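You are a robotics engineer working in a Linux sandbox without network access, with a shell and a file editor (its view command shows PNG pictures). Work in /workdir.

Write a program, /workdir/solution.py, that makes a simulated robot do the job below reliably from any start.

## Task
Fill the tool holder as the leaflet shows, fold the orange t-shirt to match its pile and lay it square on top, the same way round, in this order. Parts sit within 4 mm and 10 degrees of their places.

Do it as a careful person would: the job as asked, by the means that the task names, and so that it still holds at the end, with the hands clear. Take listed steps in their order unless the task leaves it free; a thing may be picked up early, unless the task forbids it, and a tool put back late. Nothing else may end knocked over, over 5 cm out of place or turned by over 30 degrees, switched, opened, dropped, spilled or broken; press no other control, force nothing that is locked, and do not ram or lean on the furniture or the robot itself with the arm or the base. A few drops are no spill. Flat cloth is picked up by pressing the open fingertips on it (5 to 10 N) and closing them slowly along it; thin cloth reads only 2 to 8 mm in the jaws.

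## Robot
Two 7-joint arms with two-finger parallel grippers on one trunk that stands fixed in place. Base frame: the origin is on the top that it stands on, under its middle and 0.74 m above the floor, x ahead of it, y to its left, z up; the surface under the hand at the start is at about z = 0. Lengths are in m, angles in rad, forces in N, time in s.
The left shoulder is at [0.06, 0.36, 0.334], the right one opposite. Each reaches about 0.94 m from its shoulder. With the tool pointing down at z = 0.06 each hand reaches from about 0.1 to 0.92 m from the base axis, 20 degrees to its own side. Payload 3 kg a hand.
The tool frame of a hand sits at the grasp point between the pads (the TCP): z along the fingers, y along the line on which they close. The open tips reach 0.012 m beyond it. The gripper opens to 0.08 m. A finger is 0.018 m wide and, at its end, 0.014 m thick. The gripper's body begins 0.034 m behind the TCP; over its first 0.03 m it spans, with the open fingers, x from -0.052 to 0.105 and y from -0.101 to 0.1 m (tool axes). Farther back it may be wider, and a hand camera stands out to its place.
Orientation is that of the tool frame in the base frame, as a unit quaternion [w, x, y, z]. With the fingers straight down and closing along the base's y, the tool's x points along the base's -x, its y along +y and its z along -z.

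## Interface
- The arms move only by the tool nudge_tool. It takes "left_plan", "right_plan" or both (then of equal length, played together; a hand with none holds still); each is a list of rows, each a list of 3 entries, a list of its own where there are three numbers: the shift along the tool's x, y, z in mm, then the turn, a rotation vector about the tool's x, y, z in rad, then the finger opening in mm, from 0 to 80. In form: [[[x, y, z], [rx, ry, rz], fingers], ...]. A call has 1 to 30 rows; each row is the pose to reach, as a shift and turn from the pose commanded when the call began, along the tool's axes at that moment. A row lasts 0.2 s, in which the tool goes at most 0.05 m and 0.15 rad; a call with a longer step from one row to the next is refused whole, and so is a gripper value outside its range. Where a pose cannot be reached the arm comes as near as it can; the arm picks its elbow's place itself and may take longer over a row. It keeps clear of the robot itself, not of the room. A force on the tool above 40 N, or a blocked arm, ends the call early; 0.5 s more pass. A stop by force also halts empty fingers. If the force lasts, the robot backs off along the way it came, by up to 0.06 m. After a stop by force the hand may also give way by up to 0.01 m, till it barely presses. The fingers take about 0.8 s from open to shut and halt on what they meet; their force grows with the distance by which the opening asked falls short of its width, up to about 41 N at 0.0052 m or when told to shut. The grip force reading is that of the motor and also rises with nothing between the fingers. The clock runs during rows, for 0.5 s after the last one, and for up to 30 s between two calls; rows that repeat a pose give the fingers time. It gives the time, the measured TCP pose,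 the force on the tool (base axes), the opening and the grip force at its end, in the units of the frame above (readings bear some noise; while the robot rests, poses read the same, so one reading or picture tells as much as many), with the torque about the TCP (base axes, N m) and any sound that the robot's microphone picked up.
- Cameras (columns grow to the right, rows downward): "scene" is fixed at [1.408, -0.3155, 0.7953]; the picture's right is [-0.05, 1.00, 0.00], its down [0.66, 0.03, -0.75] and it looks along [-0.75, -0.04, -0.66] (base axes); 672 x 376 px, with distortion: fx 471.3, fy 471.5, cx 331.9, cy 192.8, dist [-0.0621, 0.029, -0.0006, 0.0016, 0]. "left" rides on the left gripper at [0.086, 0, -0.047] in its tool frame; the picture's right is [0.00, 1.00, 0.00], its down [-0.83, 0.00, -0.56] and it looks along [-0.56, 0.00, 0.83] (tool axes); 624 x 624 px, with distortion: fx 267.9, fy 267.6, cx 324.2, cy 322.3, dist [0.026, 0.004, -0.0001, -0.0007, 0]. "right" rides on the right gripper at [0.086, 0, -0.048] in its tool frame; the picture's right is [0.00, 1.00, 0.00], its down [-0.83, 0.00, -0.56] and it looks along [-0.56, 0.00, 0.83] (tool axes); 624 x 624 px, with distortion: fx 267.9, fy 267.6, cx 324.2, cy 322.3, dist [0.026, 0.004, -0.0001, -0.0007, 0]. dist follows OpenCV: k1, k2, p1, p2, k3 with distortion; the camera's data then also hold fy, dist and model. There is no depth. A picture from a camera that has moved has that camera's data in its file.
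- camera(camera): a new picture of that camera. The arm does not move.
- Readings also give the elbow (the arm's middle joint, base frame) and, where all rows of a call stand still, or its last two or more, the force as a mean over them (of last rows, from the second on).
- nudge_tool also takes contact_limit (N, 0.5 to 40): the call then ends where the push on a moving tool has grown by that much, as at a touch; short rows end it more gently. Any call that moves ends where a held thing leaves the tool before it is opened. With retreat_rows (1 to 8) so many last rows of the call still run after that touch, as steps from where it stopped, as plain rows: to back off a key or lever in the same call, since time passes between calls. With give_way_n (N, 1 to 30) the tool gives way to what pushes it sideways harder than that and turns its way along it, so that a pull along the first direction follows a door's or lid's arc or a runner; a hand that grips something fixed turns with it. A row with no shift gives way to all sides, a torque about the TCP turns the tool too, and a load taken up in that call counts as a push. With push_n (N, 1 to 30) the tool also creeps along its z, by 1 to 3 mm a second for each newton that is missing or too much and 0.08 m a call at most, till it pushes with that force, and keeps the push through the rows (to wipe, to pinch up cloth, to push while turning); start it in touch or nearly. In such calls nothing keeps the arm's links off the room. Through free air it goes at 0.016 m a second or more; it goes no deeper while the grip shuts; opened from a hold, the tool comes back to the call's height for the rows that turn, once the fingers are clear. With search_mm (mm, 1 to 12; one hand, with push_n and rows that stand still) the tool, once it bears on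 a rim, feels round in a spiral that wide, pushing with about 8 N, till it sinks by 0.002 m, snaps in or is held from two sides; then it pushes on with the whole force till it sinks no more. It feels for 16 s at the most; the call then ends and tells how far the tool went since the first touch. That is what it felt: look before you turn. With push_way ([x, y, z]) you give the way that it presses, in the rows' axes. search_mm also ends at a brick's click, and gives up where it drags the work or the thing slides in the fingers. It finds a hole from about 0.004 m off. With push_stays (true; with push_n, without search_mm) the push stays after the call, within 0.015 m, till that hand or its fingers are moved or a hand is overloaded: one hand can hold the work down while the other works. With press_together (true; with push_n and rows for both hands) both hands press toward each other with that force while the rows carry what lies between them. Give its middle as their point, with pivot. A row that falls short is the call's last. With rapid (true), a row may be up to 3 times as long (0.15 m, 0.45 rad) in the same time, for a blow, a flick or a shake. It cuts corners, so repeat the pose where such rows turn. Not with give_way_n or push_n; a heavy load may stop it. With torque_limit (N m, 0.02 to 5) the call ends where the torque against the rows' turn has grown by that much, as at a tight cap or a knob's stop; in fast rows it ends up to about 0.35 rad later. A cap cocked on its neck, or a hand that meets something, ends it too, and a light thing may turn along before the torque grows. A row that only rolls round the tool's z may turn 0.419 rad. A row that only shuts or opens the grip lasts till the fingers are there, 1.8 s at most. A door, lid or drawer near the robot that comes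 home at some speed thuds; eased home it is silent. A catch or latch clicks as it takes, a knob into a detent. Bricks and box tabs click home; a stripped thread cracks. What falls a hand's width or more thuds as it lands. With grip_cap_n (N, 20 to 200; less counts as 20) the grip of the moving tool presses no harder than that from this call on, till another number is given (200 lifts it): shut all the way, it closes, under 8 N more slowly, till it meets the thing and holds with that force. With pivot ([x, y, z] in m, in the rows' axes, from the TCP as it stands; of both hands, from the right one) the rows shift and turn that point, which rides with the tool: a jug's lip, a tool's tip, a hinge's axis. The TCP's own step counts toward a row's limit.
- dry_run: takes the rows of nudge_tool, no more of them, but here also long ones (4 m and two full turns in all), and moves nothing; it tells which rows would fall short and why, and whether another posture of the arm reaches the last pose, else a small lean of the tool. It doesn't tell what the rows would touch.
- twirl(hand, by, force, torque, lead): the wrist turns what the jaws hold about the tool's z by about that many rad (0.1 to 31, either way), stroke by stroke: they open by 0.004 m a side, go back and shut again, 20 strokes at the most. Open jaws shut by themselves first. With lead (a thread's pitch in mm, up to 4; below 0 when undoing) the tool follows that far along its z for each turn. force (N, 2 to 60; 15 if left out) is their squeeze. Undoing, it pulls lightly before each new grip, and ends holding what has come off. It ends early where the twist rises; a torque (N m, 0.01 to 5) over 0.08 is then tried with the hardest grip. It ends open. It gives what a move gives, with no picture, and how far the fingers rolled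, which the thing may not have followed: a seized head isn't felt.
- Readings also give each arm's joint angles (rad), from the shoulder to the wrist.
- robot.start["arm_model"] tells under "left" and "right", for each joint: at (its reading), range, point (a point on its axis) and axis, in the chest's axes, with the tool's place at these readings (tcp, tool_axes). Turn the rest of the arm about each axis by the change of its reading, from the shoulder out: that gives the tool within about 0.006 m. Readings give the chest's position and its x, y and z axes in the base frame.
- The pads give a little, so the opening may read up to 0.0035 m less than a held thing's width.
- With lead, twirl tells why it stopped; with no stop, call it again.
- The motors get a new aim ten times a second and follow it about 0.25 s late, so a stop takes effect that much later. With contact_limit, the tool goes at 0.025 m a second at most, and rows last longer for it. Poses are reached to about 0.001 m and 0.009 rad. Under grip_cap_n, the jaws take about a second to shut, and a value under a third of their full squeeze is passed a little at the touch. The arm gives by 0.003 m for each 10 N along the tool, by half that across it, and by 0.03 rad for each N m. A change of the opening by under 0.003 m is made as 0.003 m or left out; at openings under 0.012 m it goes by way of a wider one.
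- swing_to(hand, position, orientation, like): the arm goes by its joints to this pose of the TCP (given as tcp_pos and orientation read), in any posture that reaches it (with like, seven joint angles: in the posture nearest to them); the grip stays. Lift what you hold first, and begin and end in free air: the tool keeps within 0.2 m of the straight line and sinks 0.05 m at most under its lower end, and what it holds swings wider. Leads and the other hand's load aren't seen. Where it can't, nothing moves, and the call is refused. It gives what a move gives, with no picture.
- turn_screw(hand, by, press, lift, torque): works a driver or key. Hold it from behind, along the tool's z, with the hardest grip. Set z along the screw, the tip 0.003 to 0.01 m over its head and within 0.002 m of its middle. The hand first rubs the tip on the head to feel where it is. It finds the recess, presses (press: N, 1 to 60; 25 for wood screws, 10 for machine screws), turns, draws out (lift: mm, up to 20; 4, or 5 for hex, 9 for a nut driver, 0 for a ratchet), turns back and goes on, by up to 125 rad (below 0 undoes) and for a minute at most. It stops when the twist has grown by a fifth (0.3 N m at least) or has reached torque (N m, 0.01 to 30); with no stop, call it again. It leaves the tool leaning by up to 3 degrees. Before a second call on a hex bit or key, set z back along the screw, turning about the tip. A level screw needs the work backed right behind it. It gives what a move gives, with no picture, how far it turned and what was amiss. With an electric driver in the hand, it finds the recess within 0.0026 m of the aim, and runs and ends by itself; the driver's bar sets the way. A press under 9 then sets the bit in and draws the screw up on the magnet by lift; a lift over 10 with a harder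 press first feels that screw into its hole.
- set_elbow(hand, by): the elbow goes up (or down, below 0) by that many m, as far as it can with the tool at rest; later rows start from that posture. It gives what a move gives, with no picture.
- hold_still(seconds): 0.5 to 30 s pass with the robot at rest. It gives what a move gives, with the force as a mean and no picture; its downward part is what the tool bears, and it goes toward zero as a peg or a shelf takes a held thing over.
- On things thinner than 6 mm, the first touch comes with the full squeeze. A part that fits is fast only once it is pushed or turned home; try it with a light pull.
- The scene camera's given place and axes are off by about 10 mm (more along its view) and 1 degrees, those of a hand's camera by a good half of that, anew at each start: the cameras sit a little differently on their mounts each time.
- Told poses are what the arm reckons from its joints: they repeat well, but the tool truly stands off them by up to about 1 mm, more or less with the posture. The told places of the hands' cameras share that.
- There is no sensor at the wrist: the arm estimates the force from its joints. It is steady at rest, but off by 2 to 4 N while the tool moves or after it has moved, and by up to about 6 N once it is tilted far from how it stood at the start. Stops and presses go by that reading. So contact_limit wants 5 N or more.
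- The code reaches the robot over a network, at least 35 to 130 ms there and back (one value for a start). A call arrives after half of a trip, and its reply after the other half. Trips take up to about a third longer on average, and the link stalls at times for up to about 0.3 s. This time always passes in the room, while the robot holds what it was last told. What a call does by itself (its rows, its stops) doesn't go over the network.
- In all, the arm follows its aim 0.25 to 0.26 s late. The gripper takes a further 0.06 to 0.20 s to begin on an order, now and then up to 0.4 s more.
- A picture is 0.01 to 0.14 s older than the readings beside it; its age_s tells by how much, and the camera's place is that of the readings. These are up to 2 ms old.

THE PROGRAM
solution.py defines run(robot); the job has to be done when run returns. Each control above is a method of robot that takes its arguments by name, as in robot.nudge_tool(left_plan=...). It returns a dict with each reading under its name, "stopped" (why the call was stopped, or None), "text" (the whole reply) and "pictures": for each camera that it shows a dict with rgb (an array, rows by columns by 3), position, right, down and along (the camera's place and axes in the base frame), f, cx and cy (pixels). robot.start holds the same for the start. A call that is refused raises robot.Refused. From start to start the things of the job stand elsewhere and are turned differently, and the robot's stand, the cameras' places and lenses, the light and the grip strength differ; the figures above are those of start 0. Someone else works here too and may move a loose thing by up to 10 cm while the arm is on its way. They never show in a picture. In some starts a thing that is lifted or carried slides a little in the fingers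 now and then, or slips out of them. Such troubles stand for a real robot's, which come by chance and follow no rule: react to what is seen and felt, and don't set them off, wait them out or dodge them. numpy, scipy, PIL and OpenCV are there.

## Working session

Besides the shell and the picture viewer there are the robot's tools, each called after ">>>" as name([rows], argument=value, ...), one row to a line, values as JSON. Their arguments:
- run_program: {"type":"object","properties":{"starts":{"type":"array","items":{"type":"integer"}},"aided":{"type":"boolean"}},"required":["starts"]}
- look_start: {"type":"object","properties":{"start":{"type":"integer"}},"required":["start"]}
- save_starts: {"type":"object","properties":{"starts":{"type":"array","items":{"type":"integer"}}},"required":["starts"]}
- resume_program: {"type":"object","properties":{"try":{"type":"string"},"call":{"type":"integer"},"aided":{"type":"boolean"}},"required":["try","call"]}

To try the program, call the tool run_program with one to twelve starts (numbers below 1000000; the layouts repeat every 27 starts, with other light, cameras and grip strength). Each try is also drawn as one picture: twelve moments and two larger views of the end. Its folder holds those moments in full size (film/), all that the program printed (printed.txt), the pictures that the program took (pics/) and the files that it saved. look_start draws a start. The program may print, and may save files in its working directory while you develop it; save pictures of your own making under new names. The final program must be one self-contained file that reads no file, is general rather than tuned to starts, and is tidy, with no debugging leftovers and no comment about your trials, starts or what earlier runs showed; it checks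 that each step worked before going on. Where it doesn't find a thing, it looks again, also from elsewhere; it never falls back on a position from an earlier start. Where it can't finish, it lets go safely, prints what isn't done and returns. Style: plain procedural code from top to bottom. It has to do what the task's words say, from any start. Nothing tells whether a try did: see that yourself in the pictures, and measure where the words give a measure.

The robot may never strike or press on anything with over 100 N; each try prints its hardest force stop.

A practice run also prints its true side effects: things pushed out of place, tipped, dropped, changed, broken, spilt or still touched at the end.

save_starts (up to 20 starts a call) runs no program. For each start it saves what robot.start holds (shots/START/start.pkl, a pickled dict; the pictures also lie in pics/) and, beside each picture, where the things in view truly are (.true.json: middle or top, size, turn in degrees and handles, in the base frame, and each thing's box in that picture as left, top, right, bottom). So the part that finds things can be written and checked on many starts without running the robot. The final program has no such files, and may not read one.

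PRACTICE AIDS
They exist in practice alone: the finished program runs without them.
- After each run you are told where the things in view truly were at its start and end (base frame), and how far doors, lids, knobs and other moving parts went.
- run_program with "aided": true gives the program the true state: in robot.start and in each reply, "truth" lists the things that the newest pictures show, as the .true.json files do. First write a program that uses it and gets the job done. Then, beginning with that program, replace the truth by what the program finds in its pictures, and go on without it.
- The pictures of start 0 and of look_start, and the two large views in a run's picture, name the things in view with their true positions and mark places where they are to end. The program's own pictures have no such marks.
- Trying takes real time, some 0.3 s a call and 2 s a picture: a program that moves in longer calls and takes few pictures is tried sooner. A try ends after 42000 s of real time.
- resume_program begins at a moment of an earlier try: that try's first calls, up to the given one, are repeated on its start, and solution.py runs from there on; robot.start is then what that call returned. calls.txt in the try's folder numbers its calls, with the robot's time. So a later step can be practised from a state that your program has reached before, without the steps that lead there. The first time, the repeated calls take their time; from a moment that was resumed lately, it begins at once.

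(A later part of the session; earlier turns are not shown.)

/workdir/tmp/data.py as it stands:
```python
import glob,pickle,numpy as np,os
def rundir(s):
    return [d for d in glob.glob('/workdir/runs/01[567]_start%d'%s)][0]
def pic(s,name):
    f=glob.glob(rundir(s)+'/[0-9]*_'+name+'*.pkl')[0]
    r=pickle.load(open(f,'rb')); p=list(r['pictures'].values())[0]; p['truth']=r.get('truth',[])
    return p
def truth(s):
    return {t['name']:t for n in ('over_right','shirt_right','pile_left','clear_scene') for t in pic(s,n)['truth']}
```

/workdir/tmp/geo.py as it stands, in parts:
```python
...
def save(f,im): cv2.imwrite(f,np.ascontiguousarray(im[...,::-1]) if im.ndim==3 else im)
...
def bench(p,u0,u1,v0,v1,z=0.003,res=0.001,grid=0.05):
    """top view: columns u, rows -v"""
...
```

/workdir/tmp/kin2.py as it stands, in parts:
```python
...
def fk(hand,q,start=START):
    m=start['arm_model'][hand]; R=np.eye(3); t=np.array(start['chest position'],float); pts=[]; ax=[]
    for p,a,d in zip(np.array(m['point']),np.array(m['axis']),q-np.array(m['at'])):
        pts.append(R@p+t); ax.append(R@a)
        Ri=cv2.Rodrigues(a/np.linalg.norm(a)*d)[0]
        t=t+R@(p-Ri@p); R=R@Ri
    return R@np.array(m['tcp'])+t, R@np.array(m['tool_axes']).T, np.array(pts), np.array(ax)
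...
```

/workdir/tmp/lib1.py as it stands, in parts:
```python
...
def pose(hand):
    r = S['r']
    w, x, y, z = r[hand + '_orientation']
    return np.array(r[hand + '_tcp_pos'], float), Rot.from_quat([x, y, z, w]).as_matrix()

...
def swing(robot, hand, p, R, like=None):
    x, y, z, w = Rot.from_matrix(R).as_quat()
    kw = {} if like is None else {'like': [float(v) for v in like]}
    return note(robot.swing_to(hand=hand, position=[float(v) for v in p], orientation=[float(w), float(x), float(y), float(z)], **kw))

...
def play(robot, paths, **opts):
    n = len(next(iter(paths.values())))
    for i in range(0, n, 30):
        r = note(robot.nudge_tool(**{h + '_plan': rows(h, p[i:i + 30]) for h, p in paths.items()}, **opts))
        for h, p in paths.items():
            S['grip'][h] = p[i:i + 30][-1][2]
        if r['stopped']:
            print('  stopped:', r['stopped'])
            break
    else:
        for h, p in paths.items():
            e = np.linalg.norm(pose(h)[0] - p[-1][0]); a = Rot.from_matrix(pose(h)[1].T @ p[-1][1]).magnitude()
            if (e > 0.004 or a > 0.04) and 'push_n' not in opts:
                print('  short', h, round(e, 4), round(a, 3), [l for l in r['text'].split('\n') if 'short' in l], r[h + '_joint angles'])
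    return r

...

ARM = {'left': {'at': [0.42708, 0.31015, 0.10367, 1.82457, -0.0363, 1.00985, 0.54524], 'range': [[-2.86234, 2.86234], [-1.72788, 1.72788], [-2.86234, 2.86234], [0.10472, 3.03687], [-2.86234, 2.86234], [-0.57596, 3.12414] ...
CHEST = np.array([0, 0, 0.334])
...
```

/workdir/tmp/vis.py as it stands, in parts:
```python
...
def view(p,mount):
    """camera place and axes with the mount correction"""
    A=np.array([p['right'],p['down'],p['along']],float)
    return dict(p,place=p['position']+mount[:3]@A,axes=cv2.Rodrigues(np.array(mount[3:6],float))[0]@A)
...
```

```bash
mkdir -p /workdir/src; cd /workdir; cat > src/a_motion.py <<'E'
"""Fills the tool holder as the leaflet shows, then folds the t-shirt and lays it on its pile."""
import time

import cv2
import numpy as np
from scipy.ndimage import gaussian_filter1d, map_coordinates
from scipy.optimize import least_squares, minimize
from scipy.spatial.transform import Rotation

UP = np.array([0.0, 0.0, 1.0])
HANDS = ('left', 'right')
NOW = {}     # the newest readings
GRIP = {}    # the opening last asked of each hand, in mm
KNOWN = {}   # what has been measured so far
PLACES = {}  # where each tool was last seen, as (foot, axes)


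# ---------------------------------------------------------------- geometry

def turn(axis, degrees):
    return Rotation.from_rotvec(np.radians(degrees) * np.asarray(axis, float) / np.linalg.norm(axis)).as_matrix()


def heading(direction):
    return np.degrees(np.arctan2(direction[1], direction[0]))


def down(yaw, lean=0.0):
    """Tool axes with the fingers down and the camera looking toward yaw; lean swings the fingers that way."""
    return turn(UP, yaw) @ turn([0, 1, 0], -lean) @ np.diag([-1.0, 1.0, -1.0])


def angle_between(axes, other):
    return np.degrees(Rotation.from_matrix(axes.T @ other).magnitude())


def ramp(x, zero, one):
    return np.clip((x - zero) / (one - zero), 0, 1)


def grid(xs, ys):
    return np.dstack(np.meshgrid(xs, ys))


def at_height(points, z):
    return np.concatenate([points[..., :2], np.full(points.shape[:-1] + (1,), z)], -1)


def ring(radius, z, corners=20):
    w = np.pi / 2 + np.arange(corners) * 2 * np.pi / corners
    return np.c_[radius * np.cos(w), radius * np.sin(w), np.full(corners, z)]


# ---------------------------------------------------------------- the arms' shape and joints

def hand_boxes(opening):
    """Fingers, palm, camera and flange as (low corner, high corner) in the tool frame."""
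    y = opening / 2000
    finger = np.array([[[-0.009, y, -0.012], [0.009, y + 0.014, 0.012]],
                       [[-0.011, y + 0.004, -0.036], [0.011, y + 0.027, -0.012]]])
    body = [[[-0.021, -0.102, -0.16], [0.021, 0.102, -0.034]], [[0.07, -0.015, -0.087], [0.11, 0.015, -0.036]],
            [[0.02, -0.008, -0.1], [0.08, 0.008, -0.07]], [[-0.046, -0.046, -0.24], [0.046, 0.046, -0.108]]]
    return np.concatenate([finger, np.sort(finger * [1, -1, 1], 1), body])


def box_corners(box):
    return np.array(np.meshgrid(*box.T)).reshape(3, -1).T


def hand_room(places, axes, opening, cloud):
    """For each pose, the gap between the hand and a cloud of points."""
    cloud = cloud[np.linalg.norm(cloud - places.mean(0), axis=1) < 0.3 + np.ptp(places, axis=0).max()]
    local = np.einsum('nmi,nij->nmj', cloud - places[:, None], axes).astype(np.float32)
    gaps = [np.linalg.norm(local - np.clip(local, low, high), axis=2).min(1, initial=1)
            for low, high in hand_boxes(opening).astype(np.float32)]
    return np.min(gaps, 0)


def lowest_point(axes, opening):
    """How far the hand reaches below its grasp point."""
    return -min((box_corners(box) @ axes[2]).min() for box in hand_boxes(opening))


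def chain(hand, q):
    """Tool places, tool axes, joint points and joint axes for a stack of postures."""
    model = KNOWN['arms'][hand]
    axes, shift = np.tile(np.eye(3), (len(q), 1, 1)), np.tile(NOW['chest position'], (len(q), 1))
    points, hinges = [], []
    for point, hinge, change in zip(np.array(model['point']), np.array(model['axis']), (q - model['at']).T):
        points.append(axes @ point + shift)
        hinges.append(axes @ hinge)
        axes = axes @ Rotation.from_rotvec(change[:, None] * hinge / np.linalg.norm(hinge)).as_matrix()
        shift = points[-1] - axes @ point
    return axes @ model['tcp'] + shift, axes @ np.transpose(model['tool_axes']), np.stack(points, 1), np.stack(hinges, 1)


def arm_room(hand, q, cloud):
    """For each posture, the gap between the elbow, forearm or wrist and a cloud of points or the bench."""
    points, hinges = chain(hand, q)[2:]
    elbow, wrist, side = points[:, 3], points[:, 5], hinges[:, 5] * 0.06
    balls = np.stack([elbow, (2 * elbow + wrist) / 3, (elbow + 2 * wrist) / 3, wrist + side, wrist - side, points[:, 6]], 1)
    squares = (balls ** 2).sum(2)[..., None] - 2 * balls @ cloud.T + (cloud ** 2).sum(1)
    return np.minimum(np.sqrt(abs(squares.min((1, 2)))), balls[..., 2].min(1)) - 0.065


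def joint_range(hand):
    low, high = np.array(KNOWN['arms'][hand]['range']).T
    low[3] = 0.45  # a straighter elbow gains no reach
    return low, high


def strain(hand, q):
    low, high = joint_range(hand)
    near_stops = np.maximum(0.4 - np.minimum(q - low, high - q), 0)
    return 10 * (near_stops ** 2).sum(-1) + 0.15 * q[..., 2] ** 2 + 0.02 * q[..., 4] ** 2


def solve(hand, places, axes, q, easing=45):
    """Postures that reach the poses, found from the postures q, and by how much they miss."""
    low, high = joint_range(hand)
    for k in range(easing + 15):
        tips, tool, points, hinges = chain(hand, q)
        miss = np.c_[places - tips, 0.3 * Rotation.from_matrix(axes @ tool.transpose(0, 2, 1)).as_rotvec()]
        rates = np.concatenate([np.cross(hinges, tips[:, None] - points), 0.3 * hinges], 2)
        free = np.clip(np.minimum(q - low, high - q) / 0.15, 0.02, 1)
        ease = 4 * free * (k < easing) * np.stack([strain(hand, q - d) - strain(hand, q + d) for d in np.eye(7) / 100], 1)
        weighted = rates * free[..., None]
        rest = miss[..., None] - rates.transpose(0, 2, 1) @ ease[..., None]
        step = ease + (weighted @ np.linalg.solve(rates.transpose(0, 2, 1) @ weighted + 2e-4 * np.eye(6), rest))[..., 0]
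        q = np.clip(q + step / np.maximum(1, abs(step).max(1, keepdims=True) / 0.3), low + 0.02, high - 0.02)
    return q, np.linalg.norm(miss, axis=1)


def postures(hand, places, axes, cloud):
    """The easiest posture for each pose and its cost; a cost over 2 means that the pose is out of reach."""
    model = KNOWN['arms'][hand]
    wrists = places - 0.21 * axes[:, :, 2] - model['point'][0]
    bearings = model['axis'][0][2] * np.arctan2(wrists[:, 1], wrists[:, 0])
    seeds = np.array([[-0.7 * swivel, 0.6, swivel, 1.7, -0.6 * swivel, 0.9, roll]
                      for swivel in (0, -0.8, 0.8) for roll in (-0.8, -2.9, 1.3)])
    q = (seeds + bearings[:, None, None] * np.eye(7)[0]).reshape(-1, 7)
    q, miss = solve(hand, places.repeat(len(seeds), 0), axes.repeat(len(seeds), 0), q)
    cost = strain(hand, q) + 2000 * np.maximum(miss - 5e-4, 0) + 2.5 * ramp(arm_room(hand, q, cloud), 0.02, 0)
    cost = cost.reshape(len(places), -1)
    return q.reshape(len(places), -1, 7)[np.arange(len(places)), cost.argmin(1)], cost.min(1)


# ---------------------------------------------------------------- moving

def pose(hand):
    axes = Rotation.from_quat(np.roll(NOW[hand + '_orientation'], -1)).as_matrix()
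    return np.array(NOW[hand + '_tcp_pos']), axes


def play(robot, paths, **options):
    """Runs paths of (place, axes, opening) rows, one for each hand. Tells whether they ran to their end."""
    for first in range(0, len(next(iter(paths.values()))), 30):
        plans = {}
        for hand, path in paths.items():
            origin, frame = pose(hand)
            plans[hand + '_plan'] = [[((place - origin) @ frame * 1000).tolist(),
                                      Rotation.from_matrix(frame.T @ axes).as_rotvec().tolist(), float(opening)]
                                     for place, axes, opening in path[first:first + 30]]
            GRIP[hand] = plans[hand + '_plan'][-1][2]
        NOW.update(robot.nudge_tool(**plans, **options))
        misses = [np.linalg.norm(pose(hand)[0] - path[first:first + 30][-1][0]) for hand, path in paths.items()]
        if NOW['stopped'] or max(misses) > 0.015:
            return False
    return True


def rows_through(ways, step):
    """Even rows from where the hands are through their (place, axes, opening) way points."""
    paths = {hand: [(*pose(hand), GRIP[hand])] for hand in ways}
    for goals in zip(*ways.values()):
        legs = [(path[-1], goal) for path, goal in zip(paths.values(), goals)]
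        count = 1 + int(max(max(np.linalg.norm(b[0] - a[0]) / step, angle_between(a[1], b[1]) / 7) for a, b in legs))
        for path, (a, b) in zip(paths.values(), legs):
            twist = Rotation.from_matrix(a[1].T @ b[1]).as_rotvec()
            path += [(a[0] + t * (b[0] - a[0]), a[1] @ Rotation.from_rotvec(t * twist).as_matrix(), b[2])
                     for t in np.arange(1, count + 1) / count]
    return {hand: path[1:] for hand, path in paths.items()}


def move(robot, hand, place, axes=None, opening=None, step=0.03, **options):
    goal = place, pose(hand)[1] if axes is None else axes, GRIP[hand] if opening is None else opening
    return play(robot, rows_through({hand: [goal]}, step), **options)


def set_fingers(robot, hand, opening):
    return play(robot, {hand: [(*pose(hand), opening)]})


def rise(robot, hand, z):
    place = pose(hand)[0]
    return place[2] > z - 0.005 or move(robot, hand, at_height(place, z))


def swing(robot, hand, q):
    """Goes straight through the joints' angles to a posture, in shorter swings if a long one is refused."""
    start = np.array(NOW[hand + '_joint angles'])
    return swing_in_parts(robot, hand, start, q, 3)


def swing_in_parts(robot, hand, start, q, halvings):
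    (place,), (axes,) = chain(hand, q[None])[:2]
    quaternion = np.roll(Rotation.from_matrix(axes).as_quat(), 1)
    if abs(q - start).max() < 2 or not halvings:
        try:
            NOW.update(robot.swing_to(hand=hand, position=place.tolist(), orientation=quaternion.tolist(), like=q.tolist()))
            return not NOW['stopped']
        except robot.Refused:
            if not halvings:
                return False
    middle = (start + q) / 2
    return swing_in_parts(robot, hand, start, middle, halvings - 1) and swing_in_parts(robot, hand, middle, q, halvings - 1)


def travel(robot, hand, place, axes, cloud, q=None, load=None):
    """Goes to a pose in free air, as low as the things in the cloud allow; load holds points of what is carried."""
    if q is None:
        q = postures(hand, place[None], axes[None], cloud)[0][0]
    origin, frame = pose(hand)
    load = np.zeros((1, 3)) if load is None else load
    for z in np.arange(0.06, 0.4, 0.03):
        ends = np.array([at_height(p, max(p[2], z)) for p in (origin, place)])
        first, last = solve(hand, ends, np.array([frame, axes]), np.array([NOW[hand + '_joint angles'], q]), 5)[0]
        way = np.linspace(first, last, 25)
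        places, turns = chain(hand, way)[:2]
        carried = (load @ turns.transpose(0, 2, 1) + places[:, None]).reshape(-1, 3)
        room = min(hand_room(places, turns, 80, cloud).min(), arm_room(hand, way, cloud).min(), carried[:, 2].min() - 0.01,
                   np.linalg.norm(carried[::7, None] - cloud, axis=2).min())
        if room > 0.018:
            break
    return rise(robot, hand, z) and swing(robot, hand, last) and move(robot, hand, place, axes)
E
cat > src/b_camera.py <<'E'


# ---------------------------------------------------------------- the hand camera

def mounted(picture, mount):
    """The picture with its camera's place and axes set right by a small shift and turn on the mount."""
    axes = np.array([picture['right'], picture['down'], picture['along']])
    return dict(picture, place=picture['position'] + mount[:3] @ axes, axes=cv2.Rodrigues(mount[3:6])[0] @ axes)


def project(picture, points):
    local = (points - picture['place']) @ picture['axes'].T
    x, y = np.moveaxis(local[..., :2] / np.maximum(local[..., 2:], 1e-3), -1, 0)
    k1, k2, p1, p2, k3 = picture['dist']
    r = np.minimum(x * x + y * y, 4)
    bend = 1 + r * (k1 + r * (k2 + r * k3))
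    return np.stack([(x * bend + 2 * p1 * x * y + p2 * (r + 2 * x * x)) * picture['f'] + picture['cx'],
                     (y * bend + 2 * p2 * x * y + p1 * (r + 2 * y * y)) * picture['fy'] + picture['cy']], -1)


def sample(image, pixels):
    return cv2.remap(image, np.atleast_2d(pixels).astype(np.float32).reshape(len(pixels), -1, 2), None, cv2.INTER_LINEAR)


def tones(rgb):
    """Warmth, greenness and lightness of each pixel; shade changes the first two little."""
    red, green, blue = np.log(cv2.GaussianBlur(rgb.astype(np.float32), (0, 0), 0.7) + 4).transpose(2, 0, 1)
    return np.dstack([red - blue, green - (red + blue) / 2, (red + green + blue) / 3])


def bench_tone(picture):
    """The tone of the blue bench where it is lit."""
    pixels = tones(picture['rgb'])[picture['free'] > 0]
    pixels = pixels[(pixels[:, 0] < -0.1) & (abs(pixels[:, 1]) < 0.12)]
    return np.median(pixels[pixels[:, 2] > np.percentile(pixels[:, 2], 97) - 0.35], 0)


def free_pixels(picture, place, axes, width):
    """1 where the hand itself does not hide the view."""
    hidden = np.zeros(picture['rgb'].shape[:2], np.uint8)
    for box in hand_boxes(width * 1000)[:4]:
        pixels = project(picture, box_corners(box) @ axes.T + place)
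        cv2.fillConvexPoly(hidden, cv2.convexHull(pixels.astype(np.int32)), 1)
    hidden[530:] = 1
    return 1 - cv2.dilate(hidden, np.ones((11, 11)), borderValue=1).astype(np.float32)


def photo(robot):
    time.sleep(0.3)
    picture = mounted(robot.camera(camera='right')['pictures']['right'], KNOWN['mount'])
    picture['free'] = free_pixels(picture, *pose('right'), NOW['right_width'])
    return picture


def colours(picture):
    """How surely each pixel has each of the colours that matter, from 0 to 1."""
    warm, green, light = (tones(picture['rgb']) - KNOWN['bench']).astype(np.float32).transpose(2, 0, 1)
    shade = np.minimum(light, 0)
    return {'grey': ramp(warm - 0.12 * shade, 0.14, 0.3) * ramp(warm, 0.75, 0.58) * ramp(abs(green), 0.14, 0.08),
            'red': ramp(-green - 0.1 * warm, 0.04, 0.14) * ramp(warm, 0.1, 0.4),
            'brass': ramp(green - 0.06 * warm, 0.04, 0.12) * ramp(warm, 0.5, 0.9),
            'blue': ramp(warm - 0.1 * shade, -0.28, -0.52),
            'green': ramp(green, 0.06, 0.18) * ramp(warm, 0.8, 0.55),
            'lit': ramp(light, -1.9, -1.1), 'light': light}


def cover(row_sums, pixels):
    """The sum of a map, given by its running sums along the rows, over the hull of some pixels, and the hull's area."""
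    hull = cv2.convexHull(pixels.astype(np.float32))[:, 0]
    hull = np.roll(hull, -hull[:, 1].argmin(), 0)
    k = hull[:, 1].argmax()
    pitch = (hull[k, 1] - hull[0, 1]) / 60
    y = hull[0, 1] + pitch * (np.arange(60) + 0.5)
    x = np.array([np.interp(y, side[:, 1], side[:, 0]) for side in (hull[:k + 1], np.vstack([hull[k:], hull[:1]])[::-1])])
    sums = map_coordinates(row_sums, [np.array([y, y]), np.clip(x - 0.5, 0, row_sums.shape[1] - 1)], order=1)
    return (sums[0] - sums[1]).sum() * pitch, max((x[0] - x[1]).sum() * pitch, 1)


def edges_near(picture, points, tangents, reach):
    """For each point of an outline the pixel of the nearest sharp edge, the edge's normal and whether there is one."""
    pixels = project(picture, points)
    along = project(picture, points + 1e-3 * tangents) - pixels
    along /= np.linalg.norm(along, axis=1, keepdims=True) + 1e-9
    normals = np.c_[along[:, 1], -along[:, 0]]
    steps = np.arange(-reach - 2, reach + 2.1, 0.5)
    image = picture['rgb'].astype(np.float32)
    profile = sum(sample(image, (pixels + k * along)[:, None] + steps[:, None] * normals[:, None]) for k in (-1, 0, 1)) / 3
    slope = np.linalg.norm(gaussian_filter1d(profile, 1.5, axis=1, order=1), axis=2)
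    peaks = (slope >= np.roll(slope, 1, 1)) & (slope > np.roll(slope, -1, 1)) & (abs(steps) <= reach)
    score = peaks * slope / (np.linalg.norm(gaussian_filter1d(profile, 6, axis=1), axis=2) + 25) * (1 - (steps / reach) ** 2 / 2)
    rows, best = np.arange(len(points)), np.clip(score.argmax(1), 1, len(steps) - 2)
    before, peak, after = (slope[rows, best + k] for k in (-1, 0, 1))
    offsets = steps[best] + 0.25 * (before - after) / np.minimum(before - 2 * peak + after, -1e-6)
    return pixels + offsets[:, None] * normals, normals, (score[rows, best] > 0.02) & (sample(picture['free'], pixels)[:, 0] > 0.9)
E
cat > src/c_find.py <<'E'


# ---------------------------------------------------------------- finding the holder

# The holder's frame has x from the row of holes toward the pockets and y from the crayons toward the flask.
BLOCK = np.array([0.0775, 0.110, 0.050])  # half width, half length, height
# Each tool in the leaflet's order: the middle of its hole, the hole's radius and the height of its floor.
SEATS = {'white crayon': (-0.0425, -0.0851, 0.0101, 0.008), 'black crayon': (-0.0425, -0.0381, 0.0101, 0.008),
         'plumb bob': (-0.0425, 0.015, 0.0147, 0.004), 'chalk flask': (-0.0425, 0.075, 0.0186, 0.008),
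         'chalk reel': (0.0375, -0.0203, 0.027, 0.037), 'pocket tape': (0.0375, 0.070, 0.0266, 0.037)}
LOOKOUTS = [(0.68, -0.42, 0), (0.62, -0.2, 0), (0.72, -0.5, 135), (0.7, -0.3, 135), (0.5, -0.35, 45)]  # x, y, yaw


def on_holder(points, holder=None):
    x, y, yaw = KNOWN['holder'] if holder is None else holder
    return np.asarray(points) @ turn(UP, np.degrees(yaw)).T + [x, y, 0]


def holder_outline():
    """Points on the rims of the block and its holes, and the rims' directions there."""
    corners = np.array([[-1, -1, 1], [1, -1, 1], [1, 1, 1], [-1, 1, 1]]) * BLOCK
    curves = [np.linspace(corners[k - 1], corners[k], 26)[1:-1] for k in range(4)]
    for name, (x, y, radius, _) in SEATS.items():
        rim = ring(radius, BLOCK[2]) + [x, y, 0]
        if name == 'chalk reel':
            curves += [np.linspace((x + side * 0.0257, y - 0.0084, BLOCK[2]), (x + side * 0.009, y - 0.0727, BLOCK[2]), 10)[1:-1]
                       for side in (-1, 1)]
            rim = np.roll(rim, 5, 0)[:11]
        curves.append(rim)
    tangents = np.vstack([np.gradient(curve, axis=0, edge_order=2) for curve in curves])
    return np.vstack(curves), tangents / np.linalg.norm(tangents, axis=1, keepdims=True)


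def spot_holder(picture, middle, span, yaws):
    """The best match of a wooden block with a row of dark holes, as (score, (x, y, yaw))."""
    count = int(span / 0.002) + 75
    offsets = grid(*[np.arange(-count, count + 1) * 0.002] * 2)
    pixels = project(picture, at_height(offsets + middle[:2], BLOCK[2]))
    warm, _, light = sample(tones(picture['rgb']), pixels).transpose(2, 0, 1)
    free = sample(picture['free'], pixels)
    wood = np.clip(warm / 0.3, -1, 1) * free
    dark = np.clip((cv2.GaussianBlur(light, (0, 0), 7) - cv2.GaussianBlur(light, (0, 0), 1.5)) / 0.35, -1, 1) * free
    matches = []
    for yaw in yaws:
        local = offsets[count - 75:count + 76, count - 75:count + 76] @ turn(UP, np.degrees(yaw))[:2, :2]
        outside = (abs(local) - BLOCK[:2]).max(2)
        rim = 1.0 * (abs(outside + 0.0075) < 0.0075) - (abs(outside - 0.0125) < 0.0075)
        holes = [np.linalg.norm(local - [x, y], axis=2) < 0.7 * radius for x, y, radius, _ in list(SEATS.values())[:4]]
        score = cv2.filter2D(wood, -1, rim / abs(rim).sum()) + cv2.filter2D(dark, -1, sum(k / k.sum() for k in holes) / 4)
        score = score[75:-75, 75:-75]
        matches.append((score.max(), np.r_[offsets[75:-75, 75:-75].reshape(-1, 2)[score.argmax()] + middle[:2], yaw]))
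    return max(matches, key=lambda match: match[0])


def calibrate(pictures, holder):
    """Fits the camera's mount and the holder's pose to the holder's rims; also gives the share of them that fit."""
    play_in_mount = np.array([0.006, 0.006, 0.01, 0.01, 0.01, 0.01])
    seen = [project(picture, at_height(spot_holder(picture, holder, 0.04, holder[2] + np.radians([-4, -2, 0, 2, 4]))[1], BLOCK[2]))
            for picture in pictures]

    def middle_misses(x):
        return np.concatenate([project(mounted(picture, x), at_height(x[6:], BLOCK[2])) - pixel
                               for picture, pixel in zip(pictures, seen)] + [3 * x[:6] / play_in_mount])

    def rim_misses(x):
        return np.concatenate([((project(mounted(picture, x), on_holder(points, x[6:])) - pixels) * normals).sum(1)[good]
                               for picture, (pixels, normals, good) in zip(pictures, edges)] + [0.3 * x[:6] / play_in_mount])

    points, tangents = holder_outline()
    x = np.r_[least_squares(middle_misses, np.r_[np.zeros(6), holder[:2]], x_scale=0.01).x, holder[2]]
    for reach in (12, 9, 6, 4, 3, 2):
        edges = [edges_near(mounted(picture, x), on_holder(points, x[6:]), on_holder(tangents, (0, 0, x[8])), reach)
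                 for picture in pictures]
        fit = least_squares(rim_misses, x, loss='cauchy', f_scale=max(0.4, reach / 6), x_scale=0.01)
        x = fit.x
    return x[:6], x[6:], np.sum(abs(fit.fun) < 0.7) / len(pictures) / len(points)


def obstacles(without=None):
    """Points on all that the hands must keep off: the camera post, the holder, the leaflet behind it and the tools."""
    clouds = [np.vstack([ring(0.045 if z < 0.1 else 0.025, z, 8) for z in np.arange(0, 0.8, 0.03)]) + [0.007, -0.007, 0]]
    if 'holder' in KNOWN:
        top = at_height(grid(np.linspace(-1, 1, 17), np.linspace(-1, 1, 23)).reshape(-1, 2), 1.0) * BLOCK
        y, z = grid(np.arange(-0.35, 0.24, 0.02), np.arange(0, 0.28, 0.02)).reshape(-1, 2).T
        clouds += [on_holder(top), on_holder(np.c_[-0.115 - 0.6 * z, y, z])]
    return np.vstack(clouds + [tool_points(name) @ axes.T + foot for name, (foot, axes) in PLACES.items() if name != without])


def find_holder(robot):
    """Finds the holder and, from several views of it, how the camera sits on the hand."""
    for x, y, yaw in LOOKOUTS:
        travel(robot, 'right', np.array([x, y, 0.25]), down(yaw), obstacles())
        pictures = [photo(robot)]
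        score, holder = spot_holder(pictures[0], np.array([x, y]), 0.25, np.radians(np.arange(0, 360, 5)))
        if score < 0.6:
            continue
        KNOWN['holder'] = holder
        for side in (-90, 0, 90):
            travel(robot, 'right', at_height(holder, 0.16), down(np.degrees(holder[2]) + side), obstacles())
            pictures.append(photo(robot))
        mount, holder, share = calibrate(pictures, holder)
        if share > 0.5:
            KNOWN.update(mount=mount, holder=holder, bench=bench_tone(pictures[0]))
            return spot_tools(mounted(pictures[0], mount), SEATS)
    raise RuntimeError('the holder was not found')


# ---------------------------------------------------------------- finding the tools

# Each tool as it stands in the holder: convex parts with their colours. The reel's x points to its round end.
CRAYON = np.vstack([ring(0.0098, 0, 6), ring(0.0098, 0.097, 6), ring(0.003, 0.112, 6)])
TEARDROP = np.vstack([ring(0.026, 0), [[-0.072, 0.008, 0], [-0.072, -0.008, 0]]])
PARTS = {'white crayon': {'grey': CRAYON}, 'black crayon': {'grey': CRAYON},
         'plumb bob': {'brass': np.vstack([ring(0.001, 0, 6), ring(0.0143, 0.028, 6), ring(0.0143, 0.072, 6), ring(0.007, 0.079, 6)]),
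                       'grey': np.vstack([ring(0.005, 0.079, 8), ring(0.005, 0.089, 8)])},
         'chalk flask': {'blue': np.vstack([ring(0.018, 0), ring(0.018, 0.064), ring(0.013, 0.074)]),
                         'red': np.vstack([ring(0.0105, 0.074), ring(0.0105, 0.084), ring(0.003, 0.102)])},
         'chalk reel': {'red': np.vstack([TEARDROP, TEARDROP + [0, 0, 0.0275]]), 'grey': ring(0.012, 0.031)},
         'pocket tape': {'green': np.vstack([ring(0.026, 0), ring(0.026, 0.026), ring(0.023, 0.029)]), 'grey': ring(0.017, 0.03)}}
RODS = ('white crayon', 'black crayon', 'plumb bob')


def tool_points(name):
    """Points spread over a tool, in its own frame."""
    parts = PARTS[name].values()
    return np.vstack([np.linspace(part, np.roll(part, len(part) // 2, 0), 7).reshape(-1, 3) for part in parts])


def resting(name, x, lying, z):
    """The pose of a tool that stands or lies at the height z with its middle and yaw given by x."""
    axes = turn(UP, np.degrees(x[2]))
    if lying:
        axes = axes @ np.array([[0, 0, 1], [0, -1, 0], [1, 0, 0]])
    points = next(iter(PARTS[name].values())) @ axes.T
    middle = next(iter(PARTS[name].values()))
    middle = axes @ (middle.min(0) + middle.max(0)) / 2
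    return np.array([x[0] - middle[0], x[1] - middle[1], z - points[:, 2].min()]), axes


def evidence(name, picture, hues):
    """For each part of a tool, the row sums of a map: 1 where its colour shows, -1 where it plainly does not."""
    maps = {}
    for colour in PARTS[name]:
        others = sum(hues[other] for other in PARTS[name] if other != colour) if not maps else 0
        against = np.clip(1 - hues[colour] - others, 0, 1) * (0.15 + 0.85 * hues['lit'])
        maps[colour] = np.cumsum((hues[colour] + others - against) * picture['free'], 1)
    return maps


def fit_to(name, picture, maps, foot, axes):
    return sum(cover(maps[colour], project(picture, part @ axes.T + foot))[0] for colour, part in PARTS[name].items())


def best_fit(score, x, steps):
    simplex = np.vstack([x, x + np.diag(steps)])
    return minimize(lambda x: -score(x), x, method='Nelder-Mead', options={'initial_simplex': simplex, 'xatol': 2e-4, 'fatol': 0.3, 'maxfev': 250}).x


def likeness(name, picture, maps, foot, axes):
    """How well a tool at this pose explains the picture: near 1 where its colours fill its outline and end there."""
    inside, areas, around, margins = 0, 0, 0, 0
    for colour, part in PARTS[name].items():
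        pixels = project(picture, part @ axes.T + foot)
        margin = ring(0.005 * picture['f'] / np.linalg.norm(foot - picture['place']), 0, 8)[:, :2]
        (total, area), (wider, wider_area) = cover(maps[colour], pixels), cover(maps[colour], (pixels[:, None] + margin).reshape(-1, 2))
        inside, areas, around, margins = inside + total, areas + area, around + wider - total, margins + wider_area - area
    return inside / areas - max(around / max(margins, 1) + 0.5, 0)


def paleness(picture, hues, foot, axes):
    """How much lighter a lying crayon is than the ground beside it."""
    line = foot + np.linspace(0.01, 0.1, 15)[:, None] * axes[:, 2]
    top, left, right = (sample(hues['light'], project(picture, line + offset))[:, 0]
                        for offset in (0.008 * UP, 0.017 * axes[:, 1], -0.017 * axes[:, 1]))
    return np.median(top - np.maximum(left, right))


def candidates(name, picture, hues, lying, z):
    """Spots at the height z where a tool's colour gathers."""
    local = at_height(grid(np.arange(-0.2, 0.4, 0.003), np.arange(-0.33, 0.6, 0.003)), z + (0.01 if lying else 0.025))
    spots = on_holder(local)
    top = sample(hues[next(iter(PARTS[name]))] * picture['free'], project(picture, spots))
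    blobs = cv2.GaussianBlur(top, (0, 0), 5) - cv2.GaussianBlur(top, (0, 0), 15)
    over_holder = (abs(local[..., :2]) < BLOCK[:2]).all(2)
    peaks = (blobs == cv2.dilate(blobs, np.ones((9, 9)))) & (blobs > 0.04) & (over_holder == (z > 0))
    peaks &= (local[..., 0] > -0.12) | (local[..., 1] > 0.25)
    return spots[peaks][np.argsort(-blobs[peaks])[:6]]


def spot_tool(name, picture, hues):
    """The pose in which a loose tool shows best in the picture, as (likeness, (foot, axes))."""
    maps, matches = evidence(name, picture, hues), [(0, None)]
    for lying in [True] if name in RODS else [False, True] if name == 'chalk flask' else [False]:
        halves = np.linspace(0, 2 * np.pi, 25)[:-1].reshape(2, -1) if lying or name == 'chalk reel' else [[0]]
        for z in (0, BLOCK[2]):
            def score(x):
                return fit_to(name, picture, maps, *resting(name, x, lying, z))

            for spot in candidates(name, picture, hues, lying, z):
                fits = [best_fit(score, max((np.r_[spot[:2], yaw] for yaw in yaws), key=score), [0.008, 0.008, 0.15]) for yaws in halves]
                place = resting(name, max(fits, key=score), lying, z)
                if 'crayon' not in name or (paleness(picture, hues, *place) > 0) == (name == 'white crayon'):
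                    matches.append((likeness(name, picture, maps, *place), place))
    return max(matches, key=lambda match: match[0])


def spot_tools(picture, names):
    """Notes where those tools are that the picture shows, and tells which they are."""
    hues, found = colours(picture), []
    for name in names:
        score, place = spot_tool(name, picture, hues)
        if score > 0.45:
            PLACES[name] = place
            found.append(name)
    return found
E
cat > tmp/t_find.py <<'E'
import sys,glob,pickle,time; sys.path.insert(0,'/workdir/tmp')
exec(''.join(open(f).read() for f in sorted(glob.glob('/workdir/src/[abc]_*.py'))))
from data import pic,truth
M=pickle.load(open('/workdir/tmp/mounts.pkl','rb'))
def dataset(s,name,mount=None):
    p=mounted(pic(s,name),M[s][:6].copy() if mount is None else mount)
    A=np.array([p['right'],p['down'],p['along']]); T=np.array([[0,1,0],[-0.829,0,-0.559],[-0.559,0,0.829]]); R=A.T@T
    p['free']=free_pixels(p,p['position']-R@[0.086,0,-0.0475],R,0.08); return p
def error(n,place,t):
    foot,axes=place; lying=n in RODS
    mid=foot+axes@{'plumb bob':[0,0,0.0445],'chalk reel':[-0.023,0,0]}.get(n,[0,0,0.056*lying])
    yaw=t['yaw']-90*lying; d=turn(UP,yaw if lying or 'reel' in n else 45); e=(mid-t['centre'])@d*1000
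    ey=(heading(axes[:,2] if lying else axes[:,0])-yaw+180)%360-180 if lying or 'reel' in n else 0
    return e[0],e[1],ey
if __name__=='__main__':
    E={n:[] for n in SEATS}
    for s in range(26):
        T=truth(s); KNOWN['holder']=M[s][6:]; KNOWN['bench']=bench_tone(dataset(s,'over'))
        p=dataset(s,sys.argv[1]); hues=colours(p); line='%2d'%s
        for n in SEATS:
            q,place=spot_tool(n,p,hues)
            if place is None: line+=' | none'+' '*15; continue
            e=error(n,place,T[n]); line+=' | %.2f %4.1f %4.1f %4.0f'%(q,*e)
            if q>0.45: E[n].append(e)
        print(line)
    for n in E:
        if E[n]: print(n,len(E[n]),np.round(np.median(E[n],0),1),np.round(np.std(E[n],0),1))
E
time python3 tmp/t_find.py over
```

```text
 0 | 0.73 -0.3 -0.4    1 | 0.62 -0.3  0.5    2 | none                | 0.86  2.5 -1.5    0 | none                | 0.85  2.0  0.2    0
 1 | 0.99 -0.5  0.0    0 | 0.95 -1.6  0.3    1 | 0.71 -1.5  0.3   -0 | 0.74  0.9 -3.2    0 | 0.81 -0.1  2.1    2 | 0.85 -0.4 -1.7    0
 2 | 0.99  1.5 -0.1    1 | 0.93  0.4  0.3    0 | 0.72  0.8  0.1   -0 | 0.72  2.6 -3.6    0 | 0.89  0.1 -0.4   -0 | 0.86  1.6 -1.1    0
 3 | 0.74 -0.8 -0.5    1 | 0.51 -4.0 -3.2    3 | 0.29 -2.2 -2.4 -172 | 0.57  3.3 -5.7    0 | 0.69 -0.6  0.4   -1 | 0.85  1.2 -2.2    0
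 4 | 0.91  0.5 -0.4    1 | 0.69  0.5  0.4    1 | 0.59  0.8  1.6    0 | 0.81  4.1 -3.2    0 | 0.82  0.9 -1.6   -1 | 0.79  2.8 -1.1    0
 5 | 0.74  1.5 -3.1   -0 | 0.75  2.0 -2.2    0 | 0.62  1.8 -1.8    2 | 0.74  5.8 -6.2    0 | 0.70 -2.7 -1.3   -2 | 0.80  3.8 -3.7    0
 6 | 0.97  0.6  0.5    1 | 0.93 -0.9  0.4    1 | 0.70  1.4  0.9   -0 | 0.43  6.3 -6.5    0 | 0.78  1.2 -2.0    0 | 0.79  3.7 -1.2    0
 7 | 0.68  1.8  0.5   -1 | 0.83  2.1  1.2    0 | 0.12  2.6  0.8    0 | 0.81  6.0 -3.0    0 | none                | 0.84  3.2 -0.7    0
 8 | 0.39 -2.8 -2.2    2 | 0.69  0.1 -0.7    1 | 0.62  1.9 -1.4   -1 | 0.68  2.6 -3.7    0 | 0.63 -0.9 -0.5    2 | 0.85  1.7 -2.6    0
 9 | 0.86 -1.0  0.3    1 | 0.96 -0.0  0.1    0 | 0.70  1.5  1.0   -0 | 0.68  2.4 -2.7    0 | 0.79  0.7  0.7    1 | 0.86  1.8 -0.6    0
10 | 0.99  2.9 -0.6    0 | 0.89  1.6 -0.2    0 | 0.63  0.9 -0.8    1 | 0.47  8.8 -28.2    0 | none                | 0.85  2.4 -2.2    0
11 | 0.92  1.0 -0.3   -0 | 0.56  0.6  0.3   -0 | 0.62  1.9 -0.2   -1 | 0.62  3.2 -4.7    0 | 0.82 -0.9 -0.9   -2 | 0.86  2.7 -2.0    0
12 | 0.86  0.3  0.0    0 | 0.91  0.9 -0.8    1 | 0.74  0.1 -0.5   -0 | 0.84  3.9 -4.3    0 | none                | 0.84  2.4 -2.4    0
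13 | 0.94  0.7  0.3    1 | 0.73  0.1 -0.4    1 | 0.68  0.7  0.2    0 | 0.49 13.3 -4.5    0 | 0.82  0.9 -1.6   -1 | 0.84  2.9 -1.3    0
14 | 1.00  1.5 -0.9    0 | 0.89  0.6 -0.8   -0 | 0.71 -0.1 -0.6    0 | 0.47  2.0 -4.2    0 | 0.75  0.0 -0.0   -1 | 0.84  1.5 -2.2    0
15 | 0.99  1.1 -0.2    0 | 0.80  0.8  0.6   -0 | 0.74  0.7 -0.5   -1 | 0.83  2.0 -2.4    0 | none                | 0.86  1.4 -1.1    0
16 | 0.80 -0.8  1.1    1 | 0.85  0.5  2.0    1 | 0.64  1.9  2.1    0 | 0.54  5.9 -1.5    0 | 0.61  3.0 -1.8    1 | 0.86  3.9  1.2    0
17 | 0.36 -1.3  2.1    1 | 0.73 -1.2  0.3    0 | 0.59 -1.3  1.6    0 | 0.51  4.8 -2.5    0 | 0.74  2.5 -0.1   -1 | 0.79  0.4 -0.4    0
18 | 0.97  4.0 -1.2    0 | 0.61  1.0  0.2   -1 | 0.65 -0.1 -0.3   -1 | 0.72  2.5 -3.9    0 | 0.75 -0.7 -0.2    1 | 0.85  1.5 -2.7    0
19 | 0.97 -7.3 -1.6 -180 | 0.79 -0.1 -0.4   -0 | 0.14 -2.0  0.8  174 | 0.50  3.5 -4.9    0 | 0.54 -0.0  0.2    0 | 0.86  1.1 -2.9    0
20 | 0.57 -9.3 -1.6 -179 | 0.83 -227.8 -126.3   83 | 0.49 -0.3 -0.1   -0 | 0.41  4.8 -4.7    0 | 0.62 -0.2 -0.4    0 | 0.74  1.3 -2.7    0
21 | 1.00  0.3  0.5    1 | 0.87  1.0  0.3    0 | 0.75  0.8  2.2   -0 | 0.87  4.3 -1.4    0 | none                | 0.84  3.2 -0.5    0
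22 | 0.98 -0.8 -0.5    1 | 0.03 -315.9 -88.9   76 | 0.48 -0.7  1.2   -1 | 0.44  4.4 -5.1    0 | 0.88  0.0  0.7    2 | 0.80  1.9 -2.0    0
23 | 0.98 -1.9  0.3    0 | 0.96 -0.5  0.8    0 | 0.76  0.6  0.9   -1 | 0.54  3.9 -2.3    0 | 0.62  1.5  0.1    1 | 0.88  0.5  0.2    0
24 | 0.99  1.8 -0.3    0 | 0.89  2.5  0.7    0 | 0.67  1.8  1.1    1 | 0.75  4.6 -2.9    0 | 0.83  2.1 -2.1    1 | 0.83  3.8 -0.8    0
25 | 0.98 -0.1 -0.7    0 | 0.88  1.2 -0.7    0 | 0.75  0.7 -0.5   -0 | 0.66  2.5 -3.7    0 | 0.72 -0.8 -0.8    1 | 0.85  2.3 -3.1    0
white crayon 24 [ 0.4 -0.3  0.3] [ 2.8  0.9 49.6]
black crayon 25 [0.5 0.3 0.4] [44.7 24.8 16.2]
plumb bob 22 [ 0.7  0.1 -0.2] [1.  1.1 0.7]
chalk flask 23 [ 3.5 -3.6  0. ] [2.6 5.2 0. ]
chalk reel 20 [ 0.  -0.4  0.2] [1.3 1.  1.2]
pocket tape 26 [ 2.  -1.5  0. ] [1.1 1.1 0. ]
real	0m26.555s
user	0m26.193s
sys	0m0.230s
```

```bash
cd /workdir; python3 - <<'E'
s=open('src/c_find.py').read()
s=s.replace("maps[colour] = np.cumsum((hues[colour] + others - against) * picture['free'], 1)","maps[colour] = np.cumsum((hues[colour] - against) * picture['free'], 1)")
open('src/c_find.py','w').write(s)
E
cat > tmp/show_fit.py <<'E'
import sys; sys.path.insert(0,'/workdir/tmp')
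from t_find import *; from geo import save
def tpose(n,t):
    lying=n in RODS; yaw=np.radians(t['yaw']-90*lying); d=np.array([np.cos(yaw),np.sin(yaw)])
    return resting(n,np.r_[np.array(t['centre'][:2])-d*0.005*('bob' in n),yaw],lying,0)
def tile(p,hues,n,places,size=280):
    uv=project(p,tool_points(n)@places[0][1].T+places[0][0]); mid=(uv.max(0)+uv.min(0))/2; sc=size/(np.ptp(uv,axis=0).max()*1.4)
    A=np.array([[sc,0,size/2-sc*mid[0]],[0,sc,size/2-sc*mid[1]]])
    im=cv2.warpAffine((255*(p['rgb']/255.)**0.6*(0.6+0.4*p['free'][...,None])).astype(np.uint8),A,(size,size),flags=cv2.INTER_CUBIC)
    for c,V in PARTS[n].items():
        m=cv2.warpAffine(hues[c],A,(size,size))
        cv2.drawContours(im,cv2.findContours((m>.5).astype(np.uint8),cv2.RETR_LIST,cv2.CHAIN_APPROX_NONE)[0],-1,(255,0,255),1)
        for place,col in zip(places,((0,255,255),(255,255,0))):
            if place is not None: cv2.polylines(im,[np.round(cv2.convexHull((project(p,V@place[1].T+place[0])@A[:,:2].T+A[:,2]).astype(np.float32))*8).astype(np.int32)],True,col,1,cv2.LINE_AA,3)
    return im
if __name__=='__main__':
    rows=[]
    for s in map(int,sys.argv[2:]):
        T=truth(s); KNOWN['holder']=M[s][6:]; KNOWN['bench']=bench_tone(dataset(s,'over')); p=dataset(s,sys.argv[1]); hues=colours(p)
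        rows.append(np.hstack([tile(p,hues,n,[tpose(n,T[n]),spot_tool(n,p,hues)[1]]) for n in SEATS]))
    save('/workdir/tmp/o.png',np.vstack(rows))
E
python3 tmp/show_fit.py over 3 8 19 20 22
```

```text
(no output)
```

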